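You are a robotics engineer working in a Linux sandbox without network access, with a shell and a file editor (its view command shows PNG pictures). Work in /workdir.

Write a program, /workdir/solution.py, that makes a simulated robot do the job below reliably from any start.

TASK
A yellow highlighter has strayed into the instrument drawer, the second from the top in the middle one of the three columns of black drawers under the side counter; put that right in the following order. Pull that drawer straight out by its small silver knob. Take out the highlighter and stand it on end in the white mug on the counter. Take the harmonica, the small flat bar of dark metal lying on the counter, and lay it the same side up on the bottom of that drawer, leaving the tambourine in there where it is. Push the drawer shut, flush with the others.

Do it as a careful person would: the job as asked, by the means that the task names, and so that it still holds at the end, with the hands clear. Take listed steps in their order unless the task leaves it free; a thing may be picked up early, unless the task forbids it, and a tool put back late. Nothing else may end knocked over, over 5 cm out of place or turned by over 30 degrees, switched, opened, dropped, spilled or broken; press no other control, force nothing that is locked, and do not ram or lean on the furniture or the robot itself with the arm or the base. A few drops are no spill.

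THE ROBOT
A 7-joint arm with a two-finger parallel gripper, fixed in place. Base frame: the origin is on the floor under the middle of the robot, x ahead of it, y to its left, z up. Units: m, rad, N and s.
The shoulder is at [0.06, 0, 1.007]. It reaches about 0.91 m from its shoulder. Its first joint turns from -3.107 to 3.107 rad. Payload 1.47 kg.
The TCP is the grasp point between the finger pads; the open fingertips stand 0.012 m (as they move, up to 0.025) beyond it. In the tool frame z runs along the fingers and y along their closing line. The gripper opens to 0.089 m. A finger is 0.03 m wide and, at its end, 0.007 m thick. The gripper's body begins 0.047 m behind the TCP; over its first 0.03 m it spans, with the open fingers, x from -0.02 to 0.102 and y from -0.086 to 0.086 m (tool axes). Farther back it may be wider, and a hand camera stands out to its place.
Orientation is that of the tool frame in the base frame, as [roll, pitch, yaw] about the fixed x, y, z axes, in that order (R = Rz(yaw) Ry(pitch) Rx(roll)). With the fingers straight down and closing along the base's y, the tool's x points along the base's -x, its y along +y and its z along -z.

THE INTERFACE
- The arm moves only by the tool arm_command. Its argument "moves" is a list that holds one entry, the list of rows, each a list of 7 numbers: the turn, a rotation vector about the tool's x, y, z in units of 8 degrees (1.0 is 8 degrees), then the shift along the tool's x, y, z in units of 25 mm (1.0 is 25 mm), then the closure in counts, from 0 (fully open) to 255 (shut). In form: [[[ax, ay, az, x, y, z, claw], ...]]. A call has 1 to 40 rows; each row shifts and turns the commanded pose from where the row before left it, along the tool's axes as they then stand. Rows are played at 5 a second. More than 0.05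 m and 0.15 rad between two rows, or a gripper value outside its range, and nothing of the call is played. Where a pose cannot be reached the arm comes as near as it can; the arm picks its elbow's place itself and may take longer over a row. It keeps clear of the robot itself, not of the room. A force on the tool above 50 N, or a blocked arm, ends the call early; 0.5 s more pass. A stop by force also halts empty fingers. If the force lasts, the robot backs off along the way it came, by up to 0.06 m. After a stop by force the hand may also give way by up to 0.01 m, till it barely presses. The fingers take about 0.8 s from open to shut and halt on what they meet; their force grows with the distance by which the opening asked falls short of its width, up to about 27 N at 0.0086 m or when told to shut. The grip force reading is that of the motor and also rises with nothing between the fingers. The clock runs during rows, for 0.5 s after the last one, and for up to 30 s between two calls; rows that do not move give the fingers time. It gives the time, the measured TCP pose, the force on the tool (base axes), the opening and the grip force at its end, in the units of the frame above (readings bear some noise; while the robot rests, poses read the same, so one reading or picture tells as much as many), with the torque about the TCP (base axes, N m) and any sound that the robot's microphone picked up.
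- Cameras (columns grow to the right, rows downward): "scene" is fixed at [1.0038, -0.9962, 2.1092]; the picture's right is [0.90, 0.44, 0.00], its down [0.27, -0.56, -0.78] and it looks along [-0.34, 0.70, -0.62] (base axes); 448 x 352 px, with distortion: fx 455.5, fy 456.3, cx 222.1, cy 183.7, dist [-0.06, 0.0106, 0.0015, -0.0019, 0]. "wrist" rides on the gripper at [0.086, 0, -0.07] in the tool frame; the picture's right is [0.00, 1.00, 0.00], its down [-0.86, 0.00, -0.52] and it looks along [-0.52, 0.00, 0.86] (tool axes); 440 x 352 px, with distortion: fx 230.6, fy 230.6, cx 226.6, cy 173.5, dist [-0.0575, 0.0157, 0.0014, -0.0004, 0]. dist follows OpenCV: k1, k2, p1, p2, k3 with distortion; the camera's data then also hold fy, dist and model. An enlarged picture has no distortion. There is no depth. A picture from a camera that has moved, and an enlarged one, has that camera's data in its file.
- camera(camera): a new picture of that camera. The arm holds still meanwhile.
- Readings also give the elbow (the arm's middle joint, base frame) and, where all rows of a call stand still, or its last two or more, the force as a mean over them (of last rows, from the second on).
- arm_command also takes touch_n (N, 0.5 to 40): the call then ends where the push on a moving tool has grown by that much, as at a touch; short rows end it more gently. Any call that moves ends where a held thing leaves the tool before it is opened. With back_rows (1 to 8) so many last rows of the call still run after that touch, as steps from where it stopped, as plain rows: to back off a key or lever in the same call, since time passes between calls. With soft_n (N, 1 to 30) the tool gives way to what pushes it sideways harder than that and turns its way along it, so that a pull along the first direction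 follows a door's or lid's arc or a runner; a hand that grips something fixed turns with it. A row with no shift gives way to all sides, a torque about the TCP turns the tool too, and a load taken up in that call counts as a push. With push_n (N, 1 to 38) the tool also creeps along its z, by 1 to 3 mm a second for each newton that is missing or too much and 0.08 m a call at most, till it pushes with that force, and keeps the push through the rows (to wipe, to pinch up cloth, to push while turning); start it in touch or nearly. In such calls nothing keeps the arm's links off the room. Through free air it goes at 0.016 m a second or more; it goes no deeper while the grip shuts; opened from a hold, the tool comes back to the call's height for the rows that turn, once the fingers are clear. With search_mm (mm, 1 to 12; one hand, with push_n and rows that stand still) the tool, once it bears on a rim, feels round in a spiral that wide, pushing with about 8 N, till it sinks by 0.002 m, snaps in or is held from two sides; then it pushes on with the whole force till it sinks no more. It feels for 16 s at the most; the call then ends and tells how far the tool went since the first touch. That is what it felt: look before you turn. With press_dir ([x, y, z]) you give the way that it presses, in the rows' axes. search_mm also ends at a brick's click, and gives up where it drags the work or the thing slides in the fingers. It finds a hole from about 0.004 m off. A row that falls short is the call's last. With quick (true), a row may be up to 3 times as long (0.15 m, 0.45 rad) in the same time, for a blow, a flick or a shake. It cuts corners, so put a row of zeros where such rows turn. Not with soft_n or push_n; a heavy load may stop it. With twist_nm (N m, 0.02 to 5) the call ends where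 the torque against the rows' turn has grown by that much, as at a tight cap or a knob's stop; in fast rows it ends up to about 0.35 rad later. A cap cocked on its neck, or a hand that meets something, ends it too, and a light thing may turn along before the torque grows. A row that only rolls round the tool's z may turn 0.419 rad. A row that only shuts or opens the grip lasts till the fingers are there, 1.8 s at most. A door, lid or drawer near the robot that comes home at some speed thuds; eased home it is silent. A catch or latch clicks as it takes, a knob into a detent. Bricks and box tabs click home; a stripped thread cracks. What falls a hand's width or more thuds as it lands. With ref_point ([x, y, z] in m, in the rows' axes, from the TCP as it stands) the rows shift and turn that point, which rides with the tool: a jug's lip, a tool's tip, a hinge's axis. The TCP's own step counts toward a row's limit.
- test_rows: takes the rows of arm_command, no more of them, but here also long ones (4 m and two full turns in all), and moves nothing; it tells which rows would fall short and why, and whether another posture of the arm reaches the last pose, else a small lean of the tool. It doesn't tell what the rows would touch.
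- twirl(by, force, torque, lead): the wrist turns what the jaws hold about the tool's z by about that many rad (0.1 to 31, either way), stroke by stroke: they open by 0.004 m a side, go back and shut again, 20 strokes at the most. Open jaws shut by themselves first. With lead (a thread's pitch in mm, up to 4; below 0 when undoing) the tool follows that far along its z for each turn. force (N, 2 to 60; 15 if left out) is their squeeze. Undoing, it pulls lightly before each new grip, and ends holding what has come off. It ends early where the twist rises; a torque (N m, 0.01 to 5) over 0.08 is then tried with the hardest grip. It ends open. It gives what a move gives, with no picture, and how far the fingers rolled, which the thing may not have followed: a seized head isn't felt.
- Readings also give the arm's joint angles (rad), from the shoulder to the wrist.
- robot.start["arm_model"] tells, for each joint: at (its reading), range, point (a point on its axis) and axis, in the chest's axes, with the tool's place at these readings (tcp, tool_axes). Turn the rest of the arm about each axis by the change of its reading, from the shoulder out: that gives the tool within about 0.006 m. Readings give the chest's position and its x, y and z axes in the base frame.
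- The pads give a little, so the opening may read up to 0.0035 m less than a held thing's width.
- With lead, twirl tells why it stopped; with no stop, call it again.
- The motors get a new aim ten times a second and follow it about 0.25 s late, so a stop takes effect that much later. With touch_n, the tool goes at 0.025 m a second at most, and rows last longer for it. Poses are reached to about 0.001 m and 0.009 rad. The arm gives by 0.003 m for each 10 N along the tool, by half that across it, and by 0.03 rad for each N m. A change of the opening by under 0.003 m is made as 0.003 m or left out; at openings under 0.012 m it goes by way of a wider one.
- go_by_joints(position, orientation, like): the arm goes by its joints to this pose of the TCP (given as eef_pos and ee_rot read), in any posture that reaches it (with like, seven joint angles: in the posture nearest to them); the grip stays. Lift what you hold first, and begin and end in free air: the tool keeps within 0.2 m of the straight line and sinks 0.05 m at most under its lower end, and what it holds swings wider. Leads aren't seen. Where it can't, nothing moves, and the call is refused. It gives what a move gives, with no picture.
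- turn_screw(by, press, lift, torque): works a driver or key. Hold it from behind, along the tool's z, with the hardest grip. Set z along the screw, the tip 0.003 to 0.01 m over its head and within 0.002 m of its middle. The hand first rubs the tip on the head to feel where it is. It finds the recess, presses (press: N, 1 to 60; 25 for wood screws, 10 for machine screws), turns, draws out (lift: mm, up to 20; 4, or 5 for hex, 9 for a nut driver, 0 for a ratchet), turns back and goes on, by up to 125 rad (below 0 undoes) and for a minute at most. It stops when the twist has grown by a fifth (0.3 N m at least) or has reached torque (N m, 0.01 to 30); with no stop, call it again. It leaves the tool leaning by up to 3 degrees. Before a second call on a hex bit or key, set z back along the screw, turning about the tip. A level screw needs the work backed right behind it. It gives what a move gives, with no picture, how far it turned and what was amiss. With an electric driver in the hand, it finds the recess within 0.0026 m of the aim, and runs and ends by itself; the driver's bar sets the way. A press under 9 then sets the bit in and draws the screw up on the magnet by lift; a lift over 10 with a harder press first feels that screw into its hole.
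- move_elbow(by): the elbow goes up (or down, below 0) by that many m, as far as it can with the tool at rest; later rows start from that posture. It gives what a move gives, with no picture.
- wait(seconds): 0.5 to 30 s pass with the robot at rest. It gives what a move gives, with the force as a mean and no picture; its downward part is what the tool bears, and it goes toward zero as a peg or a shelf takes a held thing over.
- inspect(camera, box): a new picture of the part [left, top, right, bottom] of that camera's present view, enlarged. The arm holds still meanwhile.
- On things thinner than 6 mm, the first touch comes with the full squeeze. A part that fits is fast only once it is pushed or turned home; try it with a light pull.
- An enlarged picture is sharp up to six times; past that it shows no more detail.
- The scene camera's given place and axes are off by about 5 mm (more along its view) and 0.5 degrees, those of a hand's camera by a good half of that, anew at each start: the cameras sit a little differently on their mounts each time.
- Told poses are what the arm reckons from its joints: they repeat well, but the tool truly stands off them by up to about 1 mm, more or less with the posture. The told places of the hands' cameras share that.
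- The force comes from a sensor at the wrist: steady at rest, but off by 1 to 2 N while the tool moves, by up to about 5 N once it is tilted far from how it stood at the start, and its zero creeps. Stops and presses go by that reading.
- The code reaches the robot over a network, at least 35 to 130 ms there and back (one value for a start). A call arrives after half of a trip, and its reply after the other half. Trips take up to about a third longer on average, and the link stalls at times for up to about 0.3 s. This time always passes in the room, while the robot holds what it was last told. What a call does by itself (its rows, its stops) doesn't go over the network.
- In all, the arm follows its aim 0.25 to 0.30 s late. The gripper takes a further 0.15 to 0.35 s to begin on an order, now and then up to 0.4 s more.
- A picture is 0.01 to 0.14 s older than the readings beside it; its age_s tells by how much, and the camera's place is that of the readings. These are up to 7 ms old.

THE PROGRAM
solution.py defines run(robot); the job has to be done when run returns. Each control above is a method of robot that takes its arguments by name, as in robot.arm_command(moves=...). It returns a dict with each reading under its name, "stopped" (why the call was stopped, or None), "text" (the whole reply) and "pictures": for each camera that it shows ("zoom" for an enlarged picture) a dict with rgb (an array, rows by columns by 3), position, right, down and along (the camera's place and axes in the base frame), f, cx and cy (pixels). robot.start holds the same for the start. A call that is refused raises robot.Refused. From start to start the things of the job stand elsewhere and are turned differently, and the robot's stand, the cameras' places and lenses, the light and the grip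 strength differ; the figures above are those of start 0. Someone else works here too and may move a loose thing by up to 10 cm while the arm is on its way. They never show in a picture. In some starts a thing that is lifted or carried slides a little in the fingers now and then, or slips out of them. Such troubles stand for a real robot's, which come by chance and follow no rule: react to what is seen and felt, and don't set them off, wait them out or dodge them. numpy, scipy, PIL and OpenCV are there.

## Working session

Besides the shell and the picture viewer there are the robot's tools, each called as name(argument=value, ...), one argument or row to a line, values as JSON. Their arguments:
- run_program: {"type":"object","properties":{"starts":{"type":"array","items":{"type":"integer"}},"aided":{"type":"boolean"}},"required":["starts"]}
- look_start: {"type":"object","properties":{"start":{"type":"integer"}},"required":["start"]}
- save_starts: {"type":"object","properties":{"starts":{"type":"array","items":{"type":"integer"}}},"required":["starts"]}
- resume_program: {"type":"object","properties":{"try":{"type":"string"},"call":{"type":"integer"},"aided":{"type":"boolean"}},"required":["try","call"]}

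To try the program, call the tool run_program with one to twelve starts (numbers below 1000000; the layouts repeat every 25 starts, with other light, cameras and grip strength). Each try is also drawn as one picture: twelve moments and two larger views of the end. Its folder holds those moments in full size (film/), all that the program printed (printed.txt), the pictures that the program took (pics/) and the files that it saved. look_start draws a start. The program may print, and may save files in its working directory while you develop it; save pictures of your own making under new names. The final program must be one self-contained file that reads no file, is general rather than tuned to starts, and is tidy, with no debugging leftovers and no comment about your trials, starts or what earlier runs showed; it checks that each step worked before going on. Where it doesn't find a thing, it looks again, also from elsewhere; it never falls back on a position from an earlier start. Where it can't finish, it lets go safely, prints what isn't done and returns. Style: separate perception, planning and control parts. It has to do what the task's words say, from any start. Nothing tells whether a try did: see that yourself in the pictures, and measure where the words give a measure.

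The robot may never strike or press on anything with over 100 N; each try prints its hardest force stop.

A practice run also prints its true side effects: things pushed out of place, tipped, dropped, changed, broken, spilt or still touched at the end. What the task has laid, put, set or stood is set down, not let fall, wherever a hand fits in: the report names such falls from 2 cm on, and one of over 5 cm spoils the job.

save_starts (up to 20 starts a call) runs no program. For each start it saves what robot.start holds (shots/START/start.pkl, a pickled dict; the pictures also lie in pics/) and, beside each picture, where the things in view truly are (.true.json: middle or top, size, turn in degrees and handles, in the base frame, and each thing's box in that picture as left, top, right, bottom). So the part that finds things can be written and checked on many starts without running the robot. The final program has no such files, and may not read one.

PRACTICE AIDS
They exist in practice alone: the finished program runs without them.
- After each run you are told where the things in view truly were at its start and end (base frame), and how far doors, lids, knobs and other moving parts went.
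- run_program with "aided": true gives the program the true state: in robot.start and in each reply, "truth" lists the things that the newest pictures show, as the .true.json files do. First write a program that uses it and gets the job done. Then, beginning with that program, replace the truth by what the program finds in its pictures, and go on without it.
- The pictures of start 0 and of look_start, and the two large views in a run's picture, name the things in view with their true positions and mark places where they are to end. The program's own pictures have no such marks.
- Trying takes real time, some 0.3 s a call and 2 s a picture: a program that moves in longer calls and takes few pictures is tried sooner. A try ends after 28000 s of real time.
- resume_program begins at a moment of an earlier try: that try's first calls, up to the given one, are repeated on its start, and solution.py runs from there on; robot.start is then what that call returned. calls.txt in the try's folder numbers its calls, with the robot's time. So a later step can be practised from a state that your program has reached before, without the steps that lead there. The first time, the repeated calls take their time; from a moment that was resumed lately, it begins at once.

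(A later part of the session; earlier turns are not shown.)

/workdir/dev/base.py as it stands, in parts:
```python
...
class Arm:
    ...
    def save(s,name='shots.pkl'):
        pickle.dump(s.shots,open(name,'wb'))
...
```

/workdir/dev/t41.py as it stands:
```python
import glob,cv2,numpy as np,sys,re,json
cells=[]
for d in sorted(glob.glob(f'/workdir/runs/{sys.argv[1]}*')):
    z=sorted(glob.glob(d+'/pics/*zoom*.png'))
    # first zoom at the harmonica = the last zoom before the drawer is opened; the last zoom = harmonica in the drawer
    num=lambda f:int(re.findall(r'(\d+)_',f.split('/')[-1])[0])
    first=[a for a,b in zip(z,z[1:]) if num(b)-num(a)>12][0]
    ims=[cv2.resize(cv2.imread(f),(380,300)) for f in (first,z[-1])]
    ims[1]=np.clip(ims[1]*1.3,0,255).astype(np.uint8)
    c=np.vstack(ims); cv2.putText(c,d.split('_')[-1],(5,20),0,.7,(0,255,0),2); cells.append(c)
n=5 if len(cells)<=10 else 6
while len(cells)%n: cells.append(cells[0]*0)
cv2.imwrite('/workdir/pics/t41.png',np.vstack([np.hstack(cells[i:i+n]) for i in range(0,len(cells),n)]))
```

run_program(
  starts=[4112,4113,4114,4115,4116,4117,4118,4119,4120,4121,4122,4123],
)

```text
start 4112: the program ran to its end; ended at 232 s after 94 calls; force stops 0; side effects: none; picture: runs/037_start4112/film.png
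truly, at the start (base frame, m): centre second drawer middle [0.71, 0.327, 0.547], slid to 0.0 (shut 0.0, open 0.26); mug middle [0.472, 0.656, 0.927], turned 155.0 degrees; harmonica middle [0.57, 0.375, 0.89], turned 124.0 degrees
truly, at the end (base frame, m): centre second drawer middle [0.71, 0.327, 0.547], slid to -0.0 (shut 0.0, open 0.26); highlighter middle [0.493, 0.653, 0.955], turned 73.0 degrees; mug middle [0.472, 0.656, 0.927], turned 155.0 degrees; harmonica middle [0.641, 0.382, 0.514], turned -45.0 degrees; water jug middle [0.69, 0.246, 1.01], turned -45.0 degrees; microphone channel fader middle [0.774, 0.089, 0.939], slid to -0.0 (shut 0.0, open 0.056); guitar channel fader middle [0.797, 0.068, 0.939], slid to -0.0 (shut 0.0, open 0.056); keys channel fader middle [0.819, 0.047, 0.939], slid to -0.0 (shut 0.0, open 0.056); lid middle [0.691, 0.245, 1.137], turned -45.0 degrees; computer channel fader middle [0.842, 0.026, 0.939], slid to -0.0 (shut 0.0, open 0.056); microphone pan knob middle [0.837, 0.158, 0.951], turned to 135.0 degrees (shut 0.0, open 270.0); centre first drawer middle [0.71, 0.328, 0.725], slid to 0.0 (shut 0.0, open 0.26); microphone cable middle [0.825, 0.197, 1.023]
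truly, parts that move: centre second drawer slides from 0 (shut) to 260 (open) mm: 0 at the start, 0 to 260 on the way, -0 at the end; microphone channel fader slides from 0 (shut) to 56 (open) mm: -0 at the start, -0 to -0 on the way, -0 at the end; guitar channel fader slides from 0 (shut) to 56 (open) mm: -0 at the start, -0 to -0 on the way, -0 at the end; centre first drawer slides from 0 (shut) to 260 (open) mm: 0 at the start, 0 to 0 on the way, 0 at the end; keys channel fader slides from 0 (shut) to 56 (open) mm: -0 at the start, -0 to -0 on the way, -0 at the end; microphone pan knob turns from 0 (shut) to 270 (open) degrees: 135 at the start, 135 to 135 on the way, 135 at the end; computer channel fader slides from 0 (shut) to 56 (open) mm: -0 at the start, -0 to -0 on the way, -0 at the end; guitar pan knob turns from 0 (shut) to 270 (open) degrees: 135 at the start, 135 to 135 on the way, 135 at the end
Done: the highlighter stands in the mug, and the harmonica lies in the shut drawer.

start 4113: the program ran to its end; ended at 219 s after 94 calls; force stops 0; side effects: none; picture: runs/037_start4113/film.png
truly, at the start (base frame, m): centre second drawer middle [0.675, 0.292, 0.547], slid to 0.0 (shut 0.0, open 0.26); mug middle [0.417, 0.466, 0.927], turned 58.0 degrees; harmonica middle [0.566, 0.504, 0.89], turned -169.0 degrees
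truly, at the end (base frame, m): centre second drawer middle [0.675, 0.292, 0.547], slid to 0.0 (shut 0.0, open 0.26); highlighter middle [0.408, 0.451, 0.955], turned 108.0 degrees; mug middle [0.417, 0.466, 0.927], turned 58.0 degrees; harmonica middle [0.603, 0.345, 0.514], turned -45.0 degrees; water jug middle [0.655, 0.211, 1.01], turned -45.0 degrees; microphone channel fader middle [0.738, 0.053, 0.939], slid to -0.0 (shut 0.0, open 0.056); guitar channel fader middle [0.761, 0.032, 0.939], slid to -0.0 (shut 0.0, open 0.056); lid middle [0.656, 0.209, 1.137], turned -45.0 degrees; keys channel fader middle [0.784, 0.012, 0.939], slid to -0.0 (shut 0.0, open 0.056); centre first drawer middle [0.675, 0.292, 0.725], slid to 0.0 (shut 0.0, open 0.26); microphone pan knob middle [0.801, 0.122, 0.951], turned to 135.0 degrees (shut 0.0, open 270.0); computer channel fader middle [0.807, -0.009, 0.939], slid to -0.0 (shut 0.0, open 0.056); microphone cable middle [0.79, 0.161, 1.023]; guitar pan knob middle [0.824, 0.101, 0.951], turned to 135.0 degrees (shut 0.0, open 270.0); microphone send knob middle [0.822, 0.145, 0.957], turned to 135.0 degrees (shut 0.0, open 270.0); aux channel fader middle [0.83, -0.03, 0.939], slid to -0.0 (shut 0.0, open 0.056)
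truly, parts that move: centre second drawer slides from 0 (shut) to 260 (open) mm: 0 at the start, 0 to 260 on the way, 0 at the end; corner first drawer slides from 0 (shut) to 260 (open) mm: 0 at the start, 0 to 0 on the way, 0 at the end; microphone channel fader slides from 0 (shut) to 56 (open) mm: -0 at the start, -0 to -0 on the way, -0 at the end; guitar channel fader slides from 0 (shut) to 56 (open) mm: -0 at the start, -0 to -0 on the way, -0 at the end; keys channel fader slides from 0 (shut) to 56 (open) mm: -0 at the start, -0 to -0 on the way, -0 at the end; computer channel fader slides from 0 (shut) to 56 (open) mm: -0 at the start, -0 to -0 on the way, -0 at the end; aux channel fader slides from 0 (shut) to 56 (open) mm: -0 at the start, -0 to -0 on the way, -0 at the end; microphone pan knob turns from 0 (shut) to 270 (open) degrees: 135 at the start, 135 to 135 on the way, 135 at the end
Done: the highlighter stands in the mug, and the harmonica lies in the shut drawer.

start 4114: the program ran to its end; ended at 229 s after 91 calls; force stops 0; side effects: none; picture: runs/037_start4114/film.png
truly, at the start (base frame, m): centre second drawer middle [0.471, 0.533, 0.547], slid to 0.0 (shut 0.0, open 0.26); mug middle [0.095, 0.579, 0.927], turned -179.0 degrees; harmonica middle [0.291, 0.601, 0.89], turned -155.0 degrees
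truly, at the end (base frame, m): centre second drawer middle [0.471, 0.533, 0.547], slid to -0.0 (shut 0.0, open 0.26); highlighter middle [0.113, 0.581, 0.955], turned 92.0 degrees; mug middle [0.095, 0.579, 0.927], turned -179.0 degrees; harmonica middle [0.369, 0.552, 0.514], turned 0.0 degrees; water jug middle [0.514, 0.462, 1.01], turned 0.0 degrees; microphone channel fader middle [0.684, 0.41, 0.939], slid to -0.0 (shut 0.0, open 0.056); guitar channel fader middle [0.715, 0.411, 0.939], slid to -0.0 (shut 0.0, open 0.056); keys channel fader middle [0.746, 0.413, 0.939], slid to -0.0 (shut 0.0, open 0.056); lid middle [0.516, 0.462, 1.137], turned 0.0 degrees; computer channel fader middle [0.777, 0.414, 0.939], slid to -0.0 (shut 0.0, open 0.056); centre first drawer middle [0.471, 0.534, 0.725], slid to 0.0 (shut 0.0, open 0.26)
truly, parts that move: centre second drawer slides from 0 (shut) to 260 (open) mm: 0 at the start, 0 to 260 on the way, -0 at the end; microphone channel fader slides from 0 (shut) to 56 (open) mm: -0 at the start, -0 to -0 on the way, -0 at the end; guitar channel fader slides from 0 (shut) to 56 (open) mm: -0 at the start, -0 to -0 on the way, -0 at the end; keys channel fader slides from 0 (shut) to 56 (open) mm: -0 at the start, -0 to -0 on the way, -0 at the end; computer channel fader slides from 0 (shut) to 56 (open) mm: -0 at the start, -0 to -0 on the way, -0 at the end; centre first drawer slides from 0 (shut) to 260 (open) mm: 0 at the start, 0 to 0 on the way, 0 at the end; microphone pan knob turns from 0 (shut) to 270 (open) degrees: 135 at the start, 135 to 135 on the way, 135 at the end; desk lamp button slides from 0 (shut) to 2 (open) mm: -0 at the start, -0 to -0 on the way, -0 at the end
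Done: the highlighter stands in the mug, and the harmonica lies in the shut drawer.

start 4115: the program ran to its end; ended at 220 s after 97 calls; force stops 0; side effects: none; picture: runs/037_start4115/film.png
truly, at the start (base frame, m): centre second drawer middle [0.674, 0.363, 0.547], slid to 0.0 (shut 0.0, open 0.26); mug middle [0.512, 0.603, 0.927], turned -3.0 degrees; harmonica middle [0.328, 0.526, 0.89], turned 136.0 degrees; lid middle [0.656, 0.28, 1.137], turned -45.0 degrees; water jug middle [0.655, 0.282, 1.01], turned -45.0 degrees
truly, at the end (base frame, m): centre second drawer middle [0.674, 0.363, 0.547], slid to 0.0 (shut 0.0, open 0.26); highlighter middle [0.498, 0.607, 0.955], turned 71.0 degrees; mug middle [0.512, 0.603, 0.927], turned -3.0 degrees; harmonica middle [0.618, 0.408, 0.514], turned 45.0 degrees; water jug middle [0.655, 0.282, 1.01], turned -45.0 degrees; microphone channel fader middle [0.738, 0.124, 0.939], slid to -0.0 (shut 0.0, open 0.056); guitar channel fader middle [0.761, 0.103, 0.939], slid to -0.0 (shut 0.0, open 0.056); lid middle [0.656, 0.28, 1.137], turned -45.0 degrees; keys channel fader middle [0.784, 0.083, 0.939], slid to -0.0 (shut 0.0, open 0.056); centre first drawer middle [0.675, 0.363, 0.725], slid to 0.0 (shut 0.0, open 0.26); computer channel fader middle [0.807, 0.062, 0.939], slid to -0.0 (shut 0.0, open 0.056); microphone cable middle [0.79, 0.232, 1.023]; guitar pan knob middle [0.824, 0.172, 0.951], turned to 135.0 degrees (shut 0.0, open 270.0); aux channel fader middle [0.83, 0.041, 0.939], slid to -0.0 (shut 0.0, open 0.056); pick jar middle [0.801, 0.314, 0.905], turned -45.0 degrees; lid middle [0.801, 0.314, 0.927], turned -45.0 degrees
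truly, parts that move: centre second drawer slides from 0 (shut) to 260 (open) mm: 0 at the start, 0 to 260 on the way, 0 at the end; microphone channel fader slides from 0 (shut) to 56 (open) mm: -0 at the start, -0 to -0 on the way, -0 at the end; guitar channel fader slides from 0 (shut) to 56 (open) mm: -0 at the start, -0 to -0 on the way, -0 at the end; keys channel fader slides from 0 (shut) to 56 (open) mm: -0 at the start, -0 to -0 on the way, -0 at the end; computer channel fader slides from 0 (shut) to 56 (open) mm: -0 at the start, -0 to -0 on the way, -0 at the end; microphone pan knob turns from 0 (shut) to 270 (open) degrees: 135 at the start, 135 to 135 on the way, 135 at the end; guitar pan knob turns from 0 (shut) to 270 (open) degrees: 135 at the start, 135 to 135 on the way, 135 at the end; aux channel fader slides from 0 (shut) to 56 (open) mm: -0 at the start, -0 to -0 on the way, -0 at the end
Done: the highlighter stands in the mug, and the harmonica lies in the shut drawer.

start 4116: the program ran to its end; ended at 210 s after 91 calls; force stops 0; side effects: none; picture: runs/037_start4116/film.png
truly, at the start (base frame, m): centre second drawer middle [0.71, 0.327, 0.547], slid to 0.0 (shut 0.0, open 0.26); mug middle [0.485, 0.608, 0.927], turned 45.0 degrees; harmonica middle [0.546, 0.357, 0.89], turned 28.0 degrees; lid middle [0.691, 0.245, 1.137], turned -45.0 degrees
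truly, at the end (base frame, m): centre second drawer middle [0.71, 0.327, 0.547], slid to -0.0 (shut 0.0, open 0.26); highlighter middle [0.471, 0.594, 0.955], turned 75.0 degrees; mug middle [0.485, 0.608, 0.927], turned 45.0 degrees; harmonica middle [0.64, 0.399, 0.514], turned 135.0 degrees; water jug middle [0.69, 0.246, 1.01], turned -45.0 degrees; microphone channel fader middle [0.774, 0.089, 0.939], slid to -0.0 (shut 0.0, open 0.056); guitar channel fader middle [0.797, 0.068, 0.939], slid to -0.0 (shut 0.0, open 0.056); keys channel fader middle [0.819, 0.047, 0.939], slid to -0.0 (shut 0.0, open 0.056); lid middle [0.691, 0.245, 1.137], turned -45.0 degrees; computer channel fader middle [0.842, 0.026, 0.939], slid to -0.0 (shut 0.0, open 0.056); centre first drawer middle [0.71, 0.328, 0.725], slid to 0.0 (shut 0.0, open 0.26); microphone cable middle [0.825, 0.197, 1.023]
truly, parts that move: centre second drawer slides from 0 (shut) to 260 (open) mm: 0 at the start, 0 to 260 on the way, -0 at the end; microphone channel fader slides from 0 (shut) to 56 (open) mm: -0 at the start, -0 to -0 on the way, -0 at the end; guitar channel fader slides from 0 (shut) to 56 (open) mm: -0 at the start, -0 to -0 on the way, -0 at the end; microphone pan knob turns from 0 (shut) to 270 (open) degrees: 135 at the start, 135 to 135 on the way, 135 at the end; keys channel fader slides from 0 (shut) to 56 (open) mm: -0 at the start, -0 to -0 on the way, -0 at the end; computer channel fader slides from 0 (shut) to 56 (open) mm: -0 at the start, -0 to -0 on the way, -0 at the end; centre first drawer slides from 0 (shut) to 260 (open) mm: 0 at the start, 0 to 0 on the way, 0 at the end; desk lamp button slides from 0 (shut) to 2 (open) mm: -0 at the start, -0 to -0 on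 the way, -0 at the end
Done: the highlighter stands in the mug, and the harmonica lies in the shut drawer.

start 4117: the program ran to its end; ended at 211 s after 91 calls; force stops 0; side effects: none; picture: runs/037_start4117/film.png
truly, at the start (base frame, m): centre second drawer middle [0.745, 0.292, 0.547], slid to 0.0 (shut 0.0, open 0.26); mug middle [0.621, 0.428, 0.927], turned -80.0 degrees; harmonica middle [0.434, 0.547, 0.89], turned 7.0 degrees
truly, at the end (base frame, m): centre second drawer middle [0.745, 0.292, 0.547], slid to 0.0 (shut 0.0, open 0.26); highlighter middle [0.621, 0.447, 0.955], turned 59.0 degrees; mug middle [0.621, 0.428, 0.927], turned -80.0 degrees; harmonica middle [0.674, 0.347, 0.514], turned -45.0 degrees; water jug middle [0.725, 0.211, 1.01], turned -45.0 degrees; microphone channel fader middle [0.809, 0.054, 0.939], slid to -0.0 (shut 0.0, open 0.056); guitar channel fader middle [0.832, 0.033, 0.939], slid to -0.0 (shut 0.0, open 0.056); keys channel fader middle [0.855, 0.012, 0.939], slid to -0.0 (shut 0.0, open 0.056); lid middle [0.727, 0.21, 1.137], turned -45.0 degrees; computer channel fader middle [0.878, -0.009, 0.939], slid to -0.0 (shut 0.0, open 0.056); centre first drawer middle [0.746, 0.292, 0.725], slid to 0.0 (shut 0.0, open 0.26); microphone cable middle [0.861, 0.162, 1.023]
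truly, parts that move: centre second drawer slides from 0 (shut) to 260 (open) mm: 0 at the start, 0 to 260 on the way, 0 at the end; centre first drawer slides from 0 (shut) to 260 (open) mm: 0 at the start, 0 to 0 on the way, 0 at the end; guitar channel fader slides from 0 (shut) to 56 (open) mm: -0 at the start, -0 to -0 on the way, -0 at the end; keys channel fader slides from 0 (shut) to 56 (open) mm: -0 at the start, -0 to -0 on the way, -0 at the end; desk lamp button slides from 0 (shut) to 2 (open) mm: -0 at the start, -0 to -0 on the way, -0 at the end; corner first drawer slides from 0 (shut) to 260 (open) mm: 0 at the start, 0 to 0 on the way, 0 at the end; main fader slides from 0 (shut) to 56 (open) mm: -0 at the start, -0 to -0 on the way, -0 at the end; centre third drawer slides from 0 (shut) to 260 (open) mm: 0 at the start, 0 to 0 on the way, 0 at the end
Done: the highlighter stands in the mug, and the harmonica lies in the shut drawer.

start 4118: the program ran to its end; ended at 204 s after 90 calls; force stops 0; side effects: none; picture: runs/037_start4118/film.png
truly, at the start (base frame, m): centre second drawer middle [0.71, 0.327, 0.547], slid to 0.0 (shut 0.0, open 0.26); mug middle [0.363, 0.536, 0.927], turned -171.0 degrees; harmonica middle [0.492, 0.499, 0.89], turned -126.0 degrees
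truly, at the end (base frame, m): centre second drawer middle [0.71, 0.327, 0.547], slid to -0.0 (shut 0.0, open 0.26); highlighter middle [0.382, 0.542, 0.955], turned 71.0 degrees; mug middle [0.363, 0.536, 0.927], turned -171.0 degrees; harmonica middle [0.638, 0.384, 0.514], turned 135.0 degrees; water jug middle [0.69, 0.246, 1.01], turned -45.0 degrees; microphone channel fader middle [0.774, 0.089, 0.939], slid to -0.0 (shut 0.0, open 0.056); guitar channel fader middle [0.797, 0.068, 0.939], slid to -0.0 (shut 0.0, open 0.056); keys channel fader middle [0.819, 0.047, 0.939], slid to -0.0 (shut 0.0, open 0.056); computer channel fader middle [0.842, 0.026, 0.939], slid to -0.0 (shut 0.0, open 0.056); centre first drawer middle [0.71, 0.328, 0.725], slid to 0.0 (shut 0.0, open 0.26); microphone pan knob middle [0.837, 0.158, 0.951], turned to 135.0 degrees (shut 0.0, open 270.0); microphone cable middle [0.825, 0.197, 1.023]
truly, parts that move: centre second drawer slides from 0 (shut) to 260 (open) mm: 0 at the start, 0 to 260 on the way, -0 at the end; microphone channel fader slides from 0 (shut) to 56 (open) mm: -0 at the start, -0 to -0 on the way, -0 at the end; guitar channel fader slides from 0 (shut) to 56 (open) mm: -0 at the start, -0 to -0 on the way, -0 at the end; keys channel fader slides from 0 (shut) to 56 (open) mm: -0 at the start, -0 to -0 on the way, -0 at the end; centre first drawer slides from 0 (shut) to 260 (open) mm: 0 at the start, 0 to 0 on the way, 0 at the end; microphone pan knob turns from 0 (shut) to 270 (open) degrees: 135 at the start, 135 to 135 on the way, 135 at the end; computer channel fader slides from 0 (shut) to 56 (open) mm: -0 at the start, -0 to -0 on the way, -0 at the end; guitar pan knob turns from 0 (shut) to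 270 (open) degrees: 135 at the start, 135 to 135 on the way, 135 at the end
Done: the highlighter stands in the mug, and the harmonica lies in the shut drawer.

start 4119: the program ran to its end; ended at 218 s after 93 calls; force stops 0; side effects: none; picture: runs/037_start4119/film.png
truly, at the start (base frame, m): centre second drawer middle [0.71, 0.327, 0.547], slid to 0.0 (shut 0.0, open 0.26); mug middle [0.416, 0.544, 0.927], turned -117.0 degrees; harmonica middle [0.486, 0.367, 0.89], turned -48.0 degrees
truly, at the end (base frame, m): centre second drawer middle [0.71, 0.327, 0.547], slid to 0.0 (shut 0.0, open 0.26); highlighter middle [0.427, 0.566, 0.955], turned 73.0 degrees; mug middle [0.416, 0.544, 0.927], turned -117.0 degrees; harmonica middle [0.643, 0.397, 0.514], turned 135.0 degrees; water jug middle [0.69, 0.246, 1.01], turned -45.0 degrees; microphone channel fader middle [0.774, 0.089, 0.939], slid to -0.0 (shut 0.0, open 0.056); guitar channel fader middle [0.797, 0.068, 0.939], slid to -0.0 (shut 0.0, open 0.056); lid middle [0.691, 0.245, 1.137], turned -45.0 degrees; keys channel fader middle [0.819, 0.047, 0.939], slid to -0.0 (shut 0.0, open 0.056); centre first drawer middle [0.71, 0.328, 0.725], slid to 0.0 (shut 0.0, open 0.26); computer channel fader middle [0.842, 0.026, 0.939], slid to -0.0 (shut 0.0, open 0.056); microphone pan knob middle [0.837, 0.158, 0.951], turned to 135.0 degrees (shut 0.0, open 270.0)
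truly, parts that move: centre second drawer slides from 0 (shut) to 260 (open) mm: 0 at the start, 0 to 260 on the way, 0 at the end; microphone channel fader slides from 0 (shut) to 56 (open) mm: -0 at the start, -0 to -0 on the way, -0 at the end; guitar channel fader slides from 0 (shut) to 56 (open) mm: -0 at the start, -0 to -0 on the way, -0 at the end; keys channel fader slides from 0 (shut) to 56 (open) mm: -0 at the start, -0 to -0 on the way, -0 at the end; centre first drawer slides from 0 (shut) to 260 (open) mm: 0 at the start, 0 to 0 on the way, 0 at the end; computer channel fader slides from 0 (shut) to 56 (open) mm: -0 at the start, -0 to -0 on the way, -0 at the end; microphone pan knob turns from 0 (shut) to 270 (open) degrees: 135 at the start, 135 to 135 on the way, 135 at the end; guitar pan knob turns from 0 (shut) to 270 (open) degrees: 135 at the start, 135 to 135 on the way, 135 at the end
Done: the highlighter stands in the mug, and the harmonica lies in the shut drawer.

start 4120: the program ran to its end; ended at 220 s after 91 calls; force stops 0; side effects: none; picture: runs/037_start4120/film.png
truly, at the start (base frame, m): centre second drawer middle [0.71, 0.256, 0.547], slid to 0.0 (shut 0.0, open 0.26); mug middle [0.382, 0.446, 0.927], turned -112.0 degrees; harmonica middle [0.539, 0.414, 0.89], turned 21.0 degrees; lid middle [0.691, 0.174, 1.137], turned -45.0 degrees
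truly, at the end (base frame, m): centre second drawer middle [0.71, 0.256, 0.547], slid to 0.0 (shut 0.0, open 0.26); highlighter middle [0.388, 0.462, 0.955], turned 30.0 degrees; mug middle [0.382, 0.446, 0.927], turned -112.0 degrees; harmonica middle [0.642, 0.309, 0.514], turned 136.0 degrees; water jug middle [0.69, 0.176, 1.01], turned -45.0 degrees; microphone channel fader middle [0.774, 0.018, 0.939], slid to -0.0 (shut 0.0, open 0.056); guitar channel fader middle [0.797, -0.003, 0.939], slid to -0.0 (shut 0.0, open 0.056); keys channel fader middle [0.819, -0.024, 0.939], slid to -0.0 (shut 0.0, open 0.056); lid middle [0.691, 0.174, 1.137], turned -45.0 degrees; computer channel fader middle [0.842, -0.044, 0.939], slid to -0.0 (shut 0.0, open 0.056); centre first drawer middle [0.71, 0.257, 0.725], slid to 0.0 (shut 0.0, open 0.26); microphone cable middle [0.825, 0.126, 1.023]
truly, parts that move: centre second drawer slides from 0 (shut) to 260 (open) mm: 0 at the start, 0 to 260 on the way, 0 at the end; microphone channel fader slides from 0 (shut) to 56 (open) mm: -0 at the start, -0 to -0 on the way, -0 at the end; guitar channel fader slides from 0 (shut) to 56 (open) mm: -0 at the start, -0 to -0 on the way, -0 at the end; keys channel fader slides from 0 (shut) to 56 (open) mm: -0 at the start, -0 to -0 on the way, -0 at the end; centre first drawer slides from 0 (shut) to 260 (open) mm: 0 at the start, 0 to 0 on the way, 0 at the end; computer channel fader slides from 0 (shut) to 56 (open) mm: -0 at the start, -0 to -0 on the way, -0 at the end; microphone send knob turns from 0 (shut) to 270 (open) degrees: 135 at the start, 135 to 135 on the way, 135 at the end; aux channel fader slides from 0 (shut) to 56 (open) mm: -0 at the start, -0 to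 -0 on the way, -0 at the end
Done: the highlighter stands in the mug, and the harmonica lies in the shut drawer.

start 4121: the program ran to its end; ended at 242 s after 96 calls; force stops 0; side effects: none; picture: runs/037_start4121/film.png
truly, at the start (base frame, m): centre second drawer middle [0.71, 0.327, 0.547], slid to 0.0 (shut 0.0, open 0.26); mug middle [0.411, 0.567, 0.927], turned 97.0 degrees; harmonica middle [0.592, 0.483, 0.89], turned -44.0 degrees; lid middle [0.691, 0.245, 1.137], turned -45.0 degrees; water jug middle [0.69, 0.246, 1.01], turned -45.0 degrees
truly, at the end (base frame, m): centre second drawer middle [0.71, 0.327, 0.547], slid to -0.0 (shut 0.0, open 0.26); highlighter middle [0.416, 0.551, 0.955], turned 59.0 degrees; mug middle [0.411, 0.567, 0.927], turned 97.0 degrees; harmonica middle [0.639, 0.402, 0.514], turned 135.0 degrees; water jug middle [0.69, 0.246, 1.01], turned -45.0 degrees; microphone channel fader middle [0.774, 0.089, 0.939], slid to -0.0 (shut 0.0, open 0.056); guitar channel fader middle [0.797, 0.068, 0.939], slid to -0.0 (shut 0.0, open 0.056); keys channel fader middle [0.819, 0.047, 0.939], slid to -0.0 (shut 0.0, open 0.056); lid middle [0.691, 0.245, 1.137], turned -45.0 degrees; computer channel fader middle [0.842, 0.026, 0.939], slid to -0.0 (shut 0.0, open 0.056); centre first drawer middle [0.71, 0.328, 0.725], slid to 0.0 (shut 0.0, open 0.26); microphone cable middle [0.825, 0.197, 1.023]; aux channel fader middle [0.865, 0.005, 0.939], slid to -0.0 (shut 0.0, open 0.056)
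truly, parts that move: centre second drawer slides from 0 (shut) to 260 (open) mm: 0 at the start, 0 to 260 on the way, -0 at the end; microphone channel fader slides from 0 (shut) to 56 (open) mm: -0 at the start, -0 to -0 on the way, -0 at the end; guitar channel fader slides from 0 (shut) to 56 (open) mm: -0 at the start, -0 to -0 on the way, -0 at the end; keys channel fader slides from 0 (shut) to 56 (open) mm: -0 at the start, -0 to -0 on the way, -0 at the end; computer channel fader slides from 0 (shut) to 56 (open) mm: -0 at the start, -0 to -0 on the way, -0 at the end; centre first drawer slides from 0 (shut) to 260 (open) mm: 0 at the start, 0 to 0 on the way, 0 at the end; desk lamp button slides from 0 (shut) to 2 (open) mm: -0 at the start, -0 to -0 on the way, -0 at the end; corner first drawer slides from 0 (shut) to 260 (open) mm: 0 at the start, 0 to 0 on the way, 0 at the end
Done: the highlighter stands in the mug, and the harmonica lies in the shut drawer.

start 4122: the program ran to its end; ended at 216 s after 91 calls; force stops 0; side effects: none; picture: runs/037_start4122/film.png
truly, at the start (base frame, m): centre second drawer middle [0.71, 0.327, 0.547], slid to 0.0 (shut 0.0, open 0.26); mug middle [0.362, 0.539, 0.927], turned 132.0 degrees; harmonica middle [0.55, 0.577, 0.89], turned -157.0 degrees; lid middle [0.691, 0.245, 1.137], turned -45.0 degrees; water jug middle [0.69, 0.246, 1.01], turned -45.0 degrees
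truly, at the end (base frame, m): centre second drawer middle [0.71, 0.327, 0.547], slid to 0.0 (shut 0.0, open 0.26); highlighter middle [0.372, 0.526, 0.955], turned 74.0 degrees; mug middle [0.362, 0.539, 0.927], turned 132.0 degrees; harmonica middle [0.64, 0.381, 0.514], turned -45.0 degrees; water jug middle [0.69, 0.246, 1.01], turned -45.0 degrees; microphone channel fader middle [0.774, 0.089, 0.939], slid to -0.0 (shut 0.0, open 0.056); guitar channel fader middle [0.797, 0.068, 0.939], slid to -0.0 (shut 0.0, open 0.056); keys channel fader middle [0.819, 0.047, 0.939], slid to -0.0 (shut 0.0, open 0.056); lid middle [0.691, 0.245, 1.137], turned -45.0 degrees; computer channel fader middle [0.842, 0.026, 0.939], slid to -0.0 (shut 0.0, open 0.056); centre first drawer middle [0.71, 0.328, 0.725], slid to 0.0 (shut 0.0, open 0.26); microphone cable middle [0.825, 0.197, 1.023]
truly, parts that move: centre second drawer slides from 0 (shut) to 260 (open) mm: 0 at the start, 0 to 260 on the way, 0 at the end; microphone channel fader slides from 0 (shut) to 56 (open) mm: -0 at the start, -0 to -0 on the way, -0 at the end; desk lamp button slides from 0 (shut) to 2 (open) mm: -0 at the start, -0 to -0 on the way, -0 at the end; centre first drawer slides from 0 (shut) to 260 (open) mm: 0 at the start, 0 to 0 on the way, 0 at the end; guitar channel fader slides from 0 (shut) to 56 (open) mm: -0 at the start, -0 to -0 on the way, -0 at the end; keys channel fader slides from 0 (shut) to 56 (open) mm: -0 at the start, -0 to -0 on the way, -0 at the end; computer channel fader slides from 0 (shut) to 56 (open) mm: -0 at the start, -0 to -0 on the way, -0 at the end; corner first drawer slides from 0 (shut) to 260 (open) mm: 0 at the start, 0 to 0 on the way, 0 at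 the end
Done: the highlighter stands in the mug, and the harmonica lies in the shut drawer.

start 4123: the program ran to its end; ended at 269 s after 108 calls; force stops 0; side effects: none; picture: runs/037_start4123/film.png
truly, at the start (base frame, m): centre second drawer middle [0.639, 0.327, 0.547], slid to 0.0 (shut 0.0, open 0.26); mug middle [0.44, 0.684, 0.927], turned 74.0 degrees; harmonica middle [0.495, 0.567, 0.89], turned 176.0 degrees; lid middle [0.621, 0.245, 1.137], turned -45.0 degrees; water jug middle [0.619, 0.246, 1.01], turned -45.0 degrees; microphone cable middle [0.755, 0.197, 1.023]; microphone channel fader middle [0.703, 0.089, 0.939], slid to -0.0 (shut 0.0, open 0.056); guitar channel fader middle [0.726, 0.068, 0.939], slid to -0.0 (shut 0.0, open 0.056); microphone pan knob middle [0.766, 0.158, 0.951], turned to 135.0 degrees (shut 0.0, open 270.0)
truly, at the end (base frame, m): centre second drawer middle [0.639, 0.327, 0.547], slid to -0.0 (shut 0.0, open 0.26); highlighter middle [0.435, 0.668, 0.955], turned 85.0 degrees; mug middle [0.44, 0.684, 0.927], turned 74.0 degrees; harmonica middle [0.591, 0.4, 0.514], turned -135.0 degrees; water jug middle [0.619, 0.246, 1.01], turned -45.0 degrees; microphone channel fader middle [0.703, 0.089, 0.939], slid to -0.0 (shut 0.0, open 0.056); guitar channel fader middle [0.726, 0.068, 0.939], slid to -0.0 (shut 0.0, open 0.056); keys channel fader middle [0.749, 0.047, 0.939], slid to -0.0 (shut 0.0, open 0.056); lid middle [0.621, 0.245, 1.137], turned -45.0 degrees; computer channel fader middle [0.772, 0.026, 0.939], slid to -0.0 (shut 0.0, open 0.056); microphone pan knob middle [0.766, 0.158, 0.951], turned to 135.0 degrees (shut 0.0, open 270.0); centre first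 drawer middle [0.64, 0.328, 0.725], slid to 0.0 (shut 0.0, open 0.26); microphone cable middle [0.755, 0.197, 1.023]
truly, parts that move: centre second drawer slides from 0 (shut) to 260 (open) mm: 0 at the start, 0 to 260 on the way, -0 at the end; microphone channel fader slides from 0 (shut) to 56 (open) mm: -0 at the start, -0 to -0 on the way, -0 at the end; guitar channel fader slides from 0 (shut) to 56 (open) mm: -0 at the start, -0 to -0 on the way, -0 at the end; microphone pan knob turns from 0 (shut) to 270 (open) degrees: 135 at the start, 135 to 135 on the way, 135 at the end; keys channel fader slides from 0 (shut) to 56 (open) mm: -0 at the start, -0 to -0 on the way, -0 at the end; microphone send knob turns from 0 (shut) to 270 (open) degrees: 135 at the start, 135 to 135 on the way, 135 at the end; guitar pan knob turns from 0 (shut) to 270 (open) degrees: 135 at the start, 135 to 135 on the way, 135 at the end; computer channel fader slides from 0 (shut) to 56 (open) mm: -0 at the start, -0 to -0 on the way, -0 at the end
Done: the highlighter stands in the mug, and the harmonica lies in the shut drawer.
```

```bash
cd /workdir; python3 dev/t41.py 037; python3 - <<'E'
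from PIL import Image, ImageDraw
import glob
ds=sorted(glob.glob('runs/034_start*'))+sorted(glob.glob('runs/037_start*'))
W=6;w,h=300,240
im=Image.new('RGB',(W*w,4*h));d=ImageDraw.Draw(im)
for i,r in enumerate(ds):
    f=sorted(glob.glob(r+'/film/*.png'))[-1]
    a=Image.open(f).convert('RGB').resize((w,h),Image.LANCZOS)
    im.paste(a,((i%W)*w,(i//W)*h));d.text(((i%W)*w+3,(i//W)*h+3),r.split('_')[-1],fill=(255,0,0))
im.save('pics/ends.png')
E
cmp solution.py dev/final_v2.py && echo same; grep -c "" solution.py; grep -n "print(" solution.py; grep -n -i -E "truth|open\(|imwrite|pickle|#DEV|sleep" solution.py
```

```text
same
2187
2155:        print(f"Trying again: {slip}.")
2185:            print(f"Stopped, as {trouble}. Not done: {'; '.join(name for name, _ in steps[number:])}.")
2187:    print("Done: the highlighter stands in the mug, and the harmonica lies in the shut drawer.")
```

View /workdir/pics/t41.png

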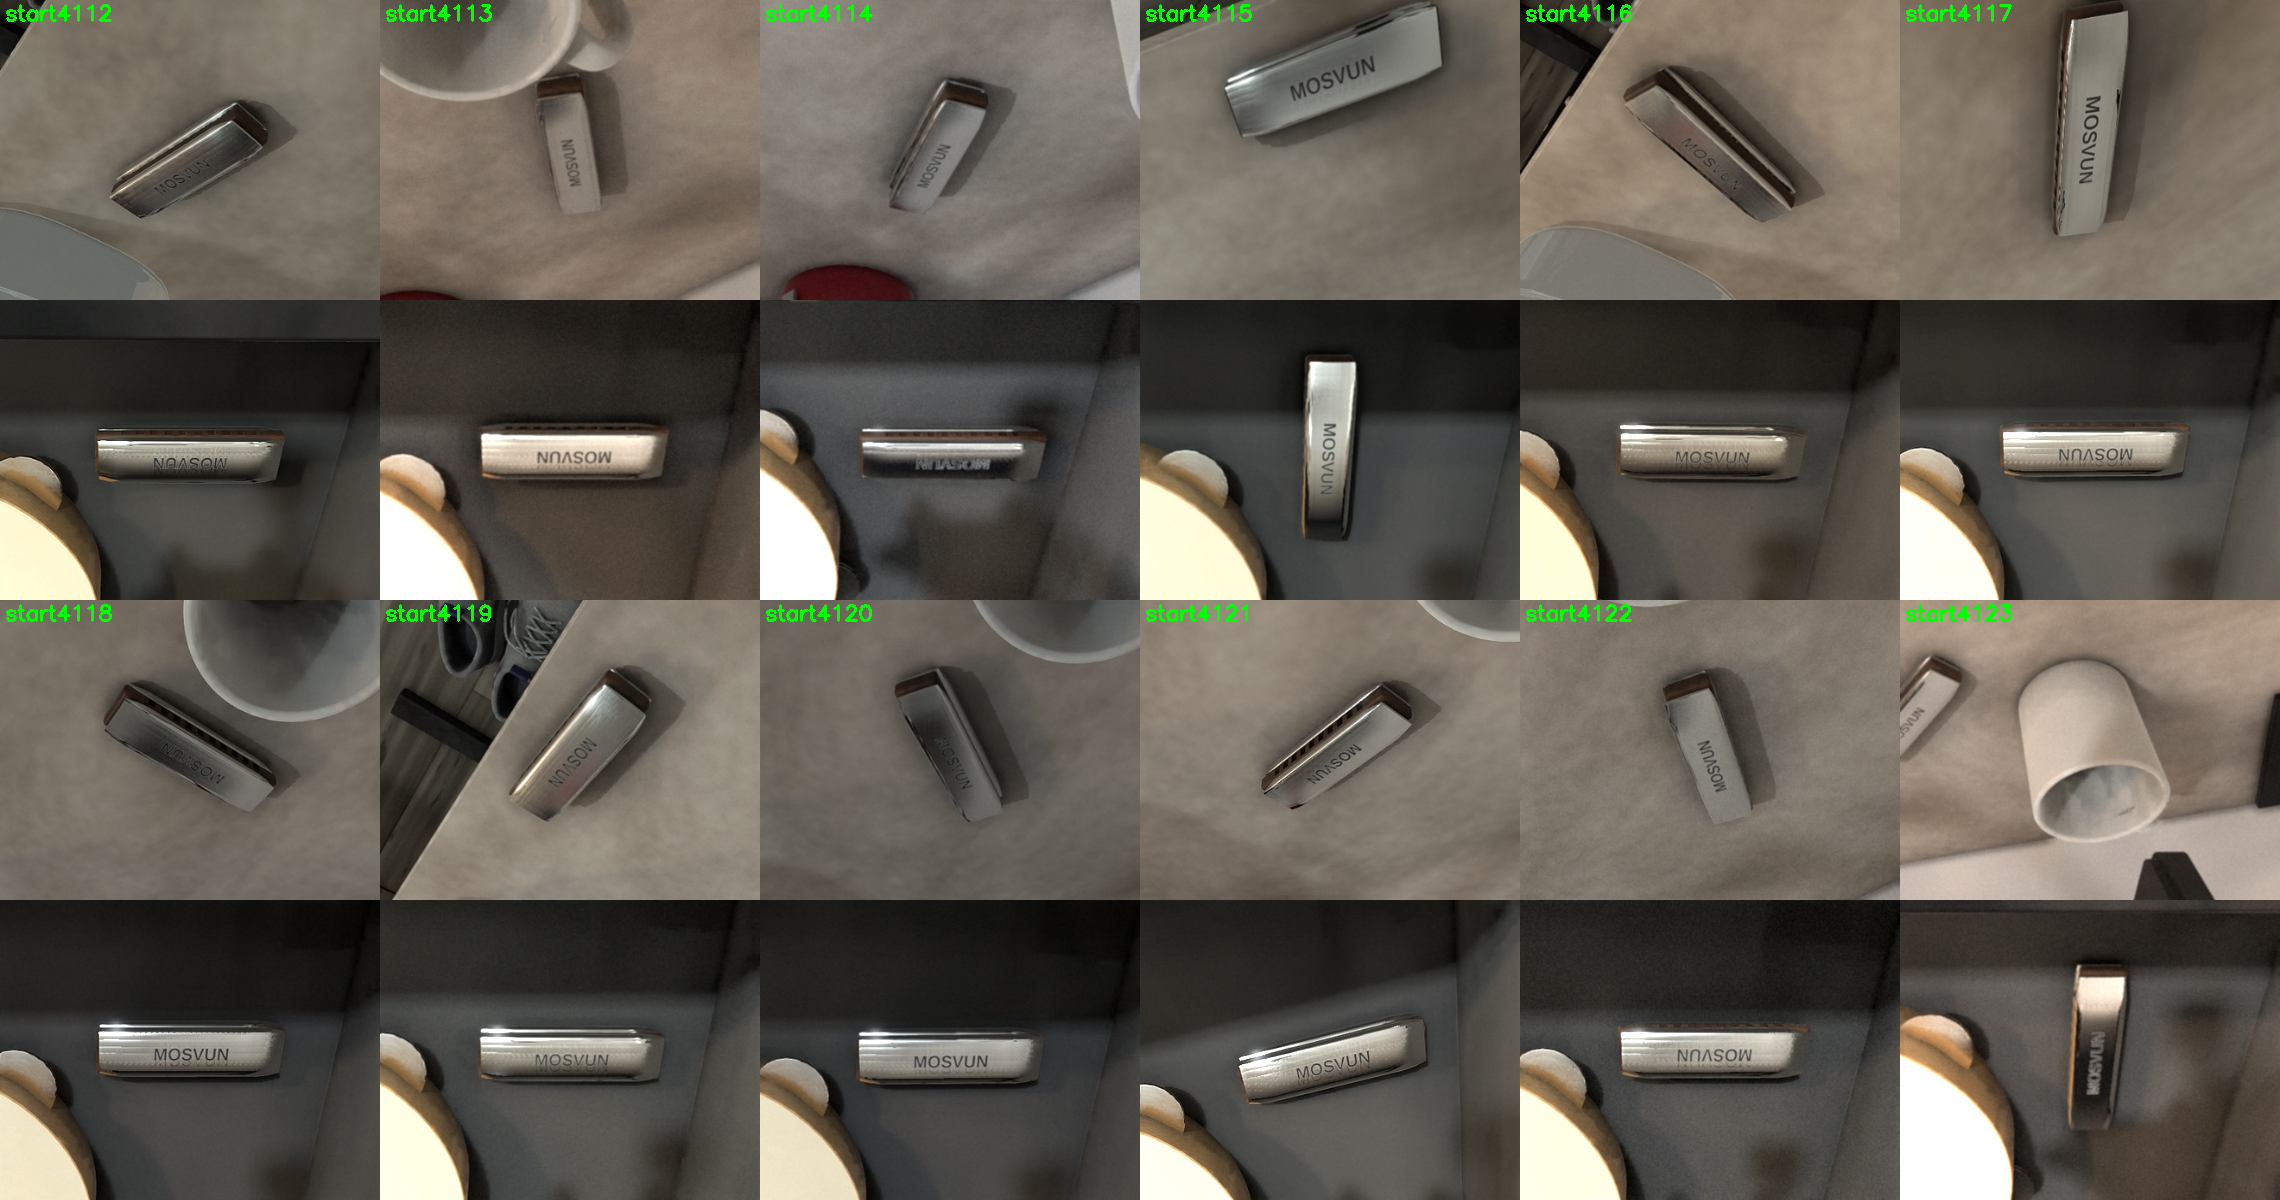

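View /workdir/pics/ends.png

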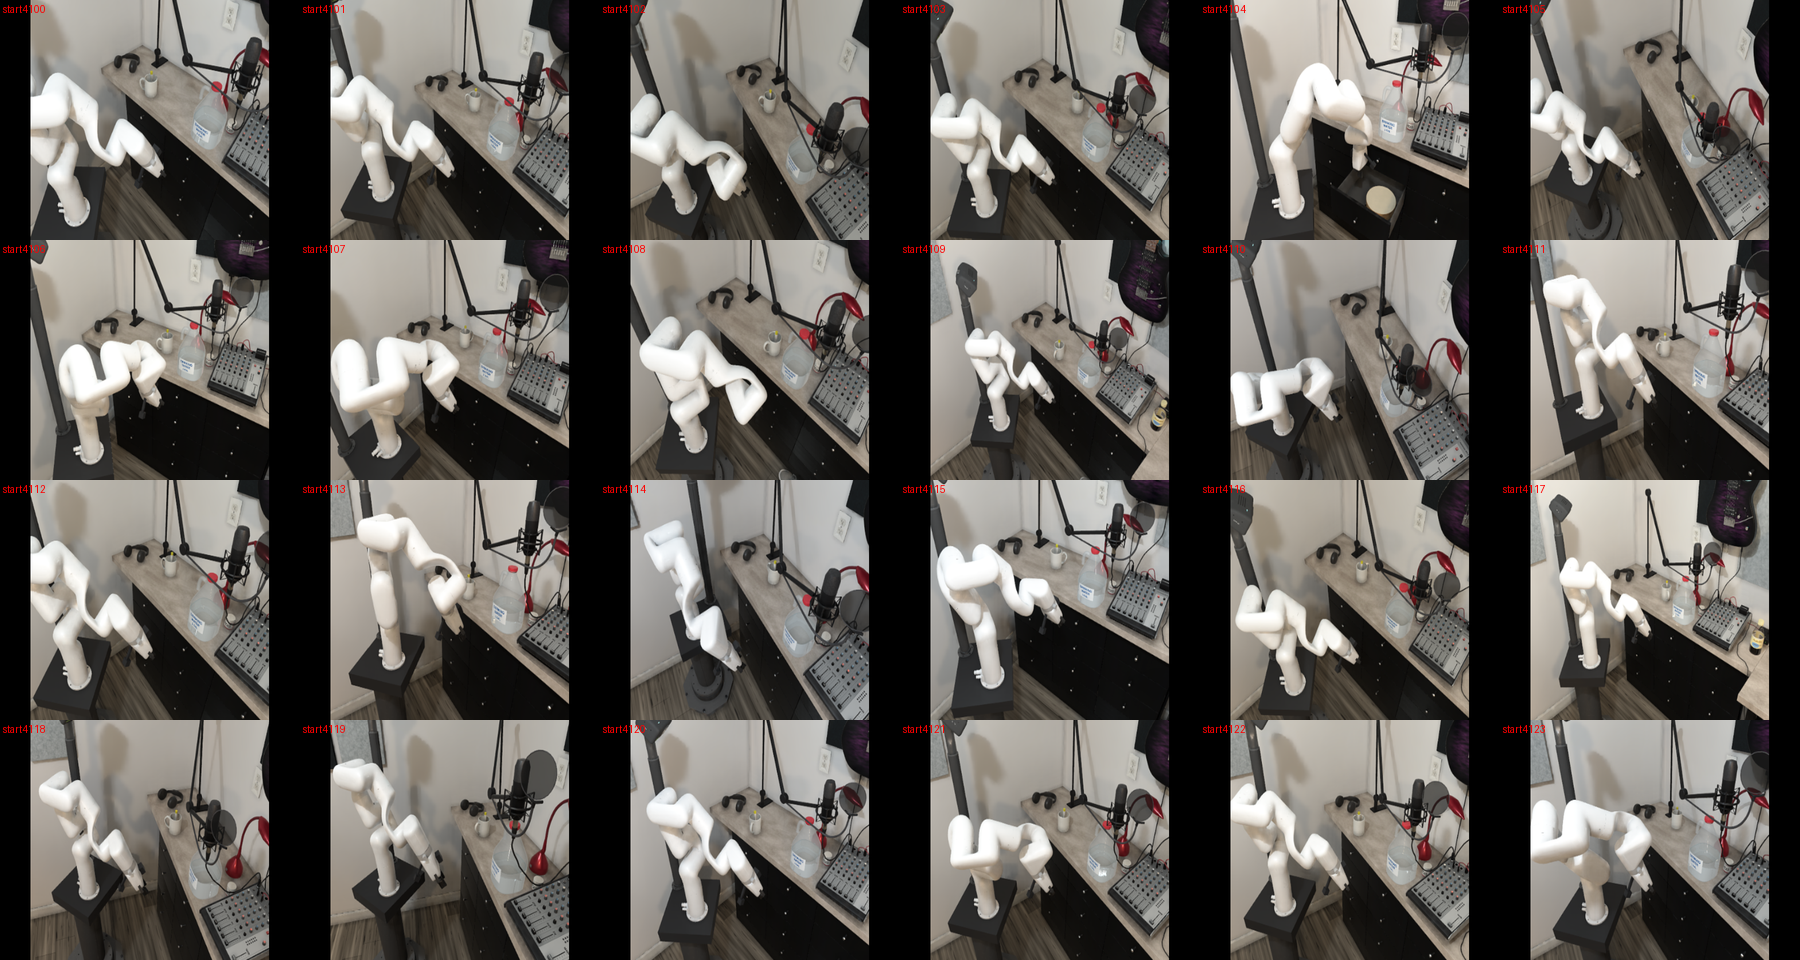

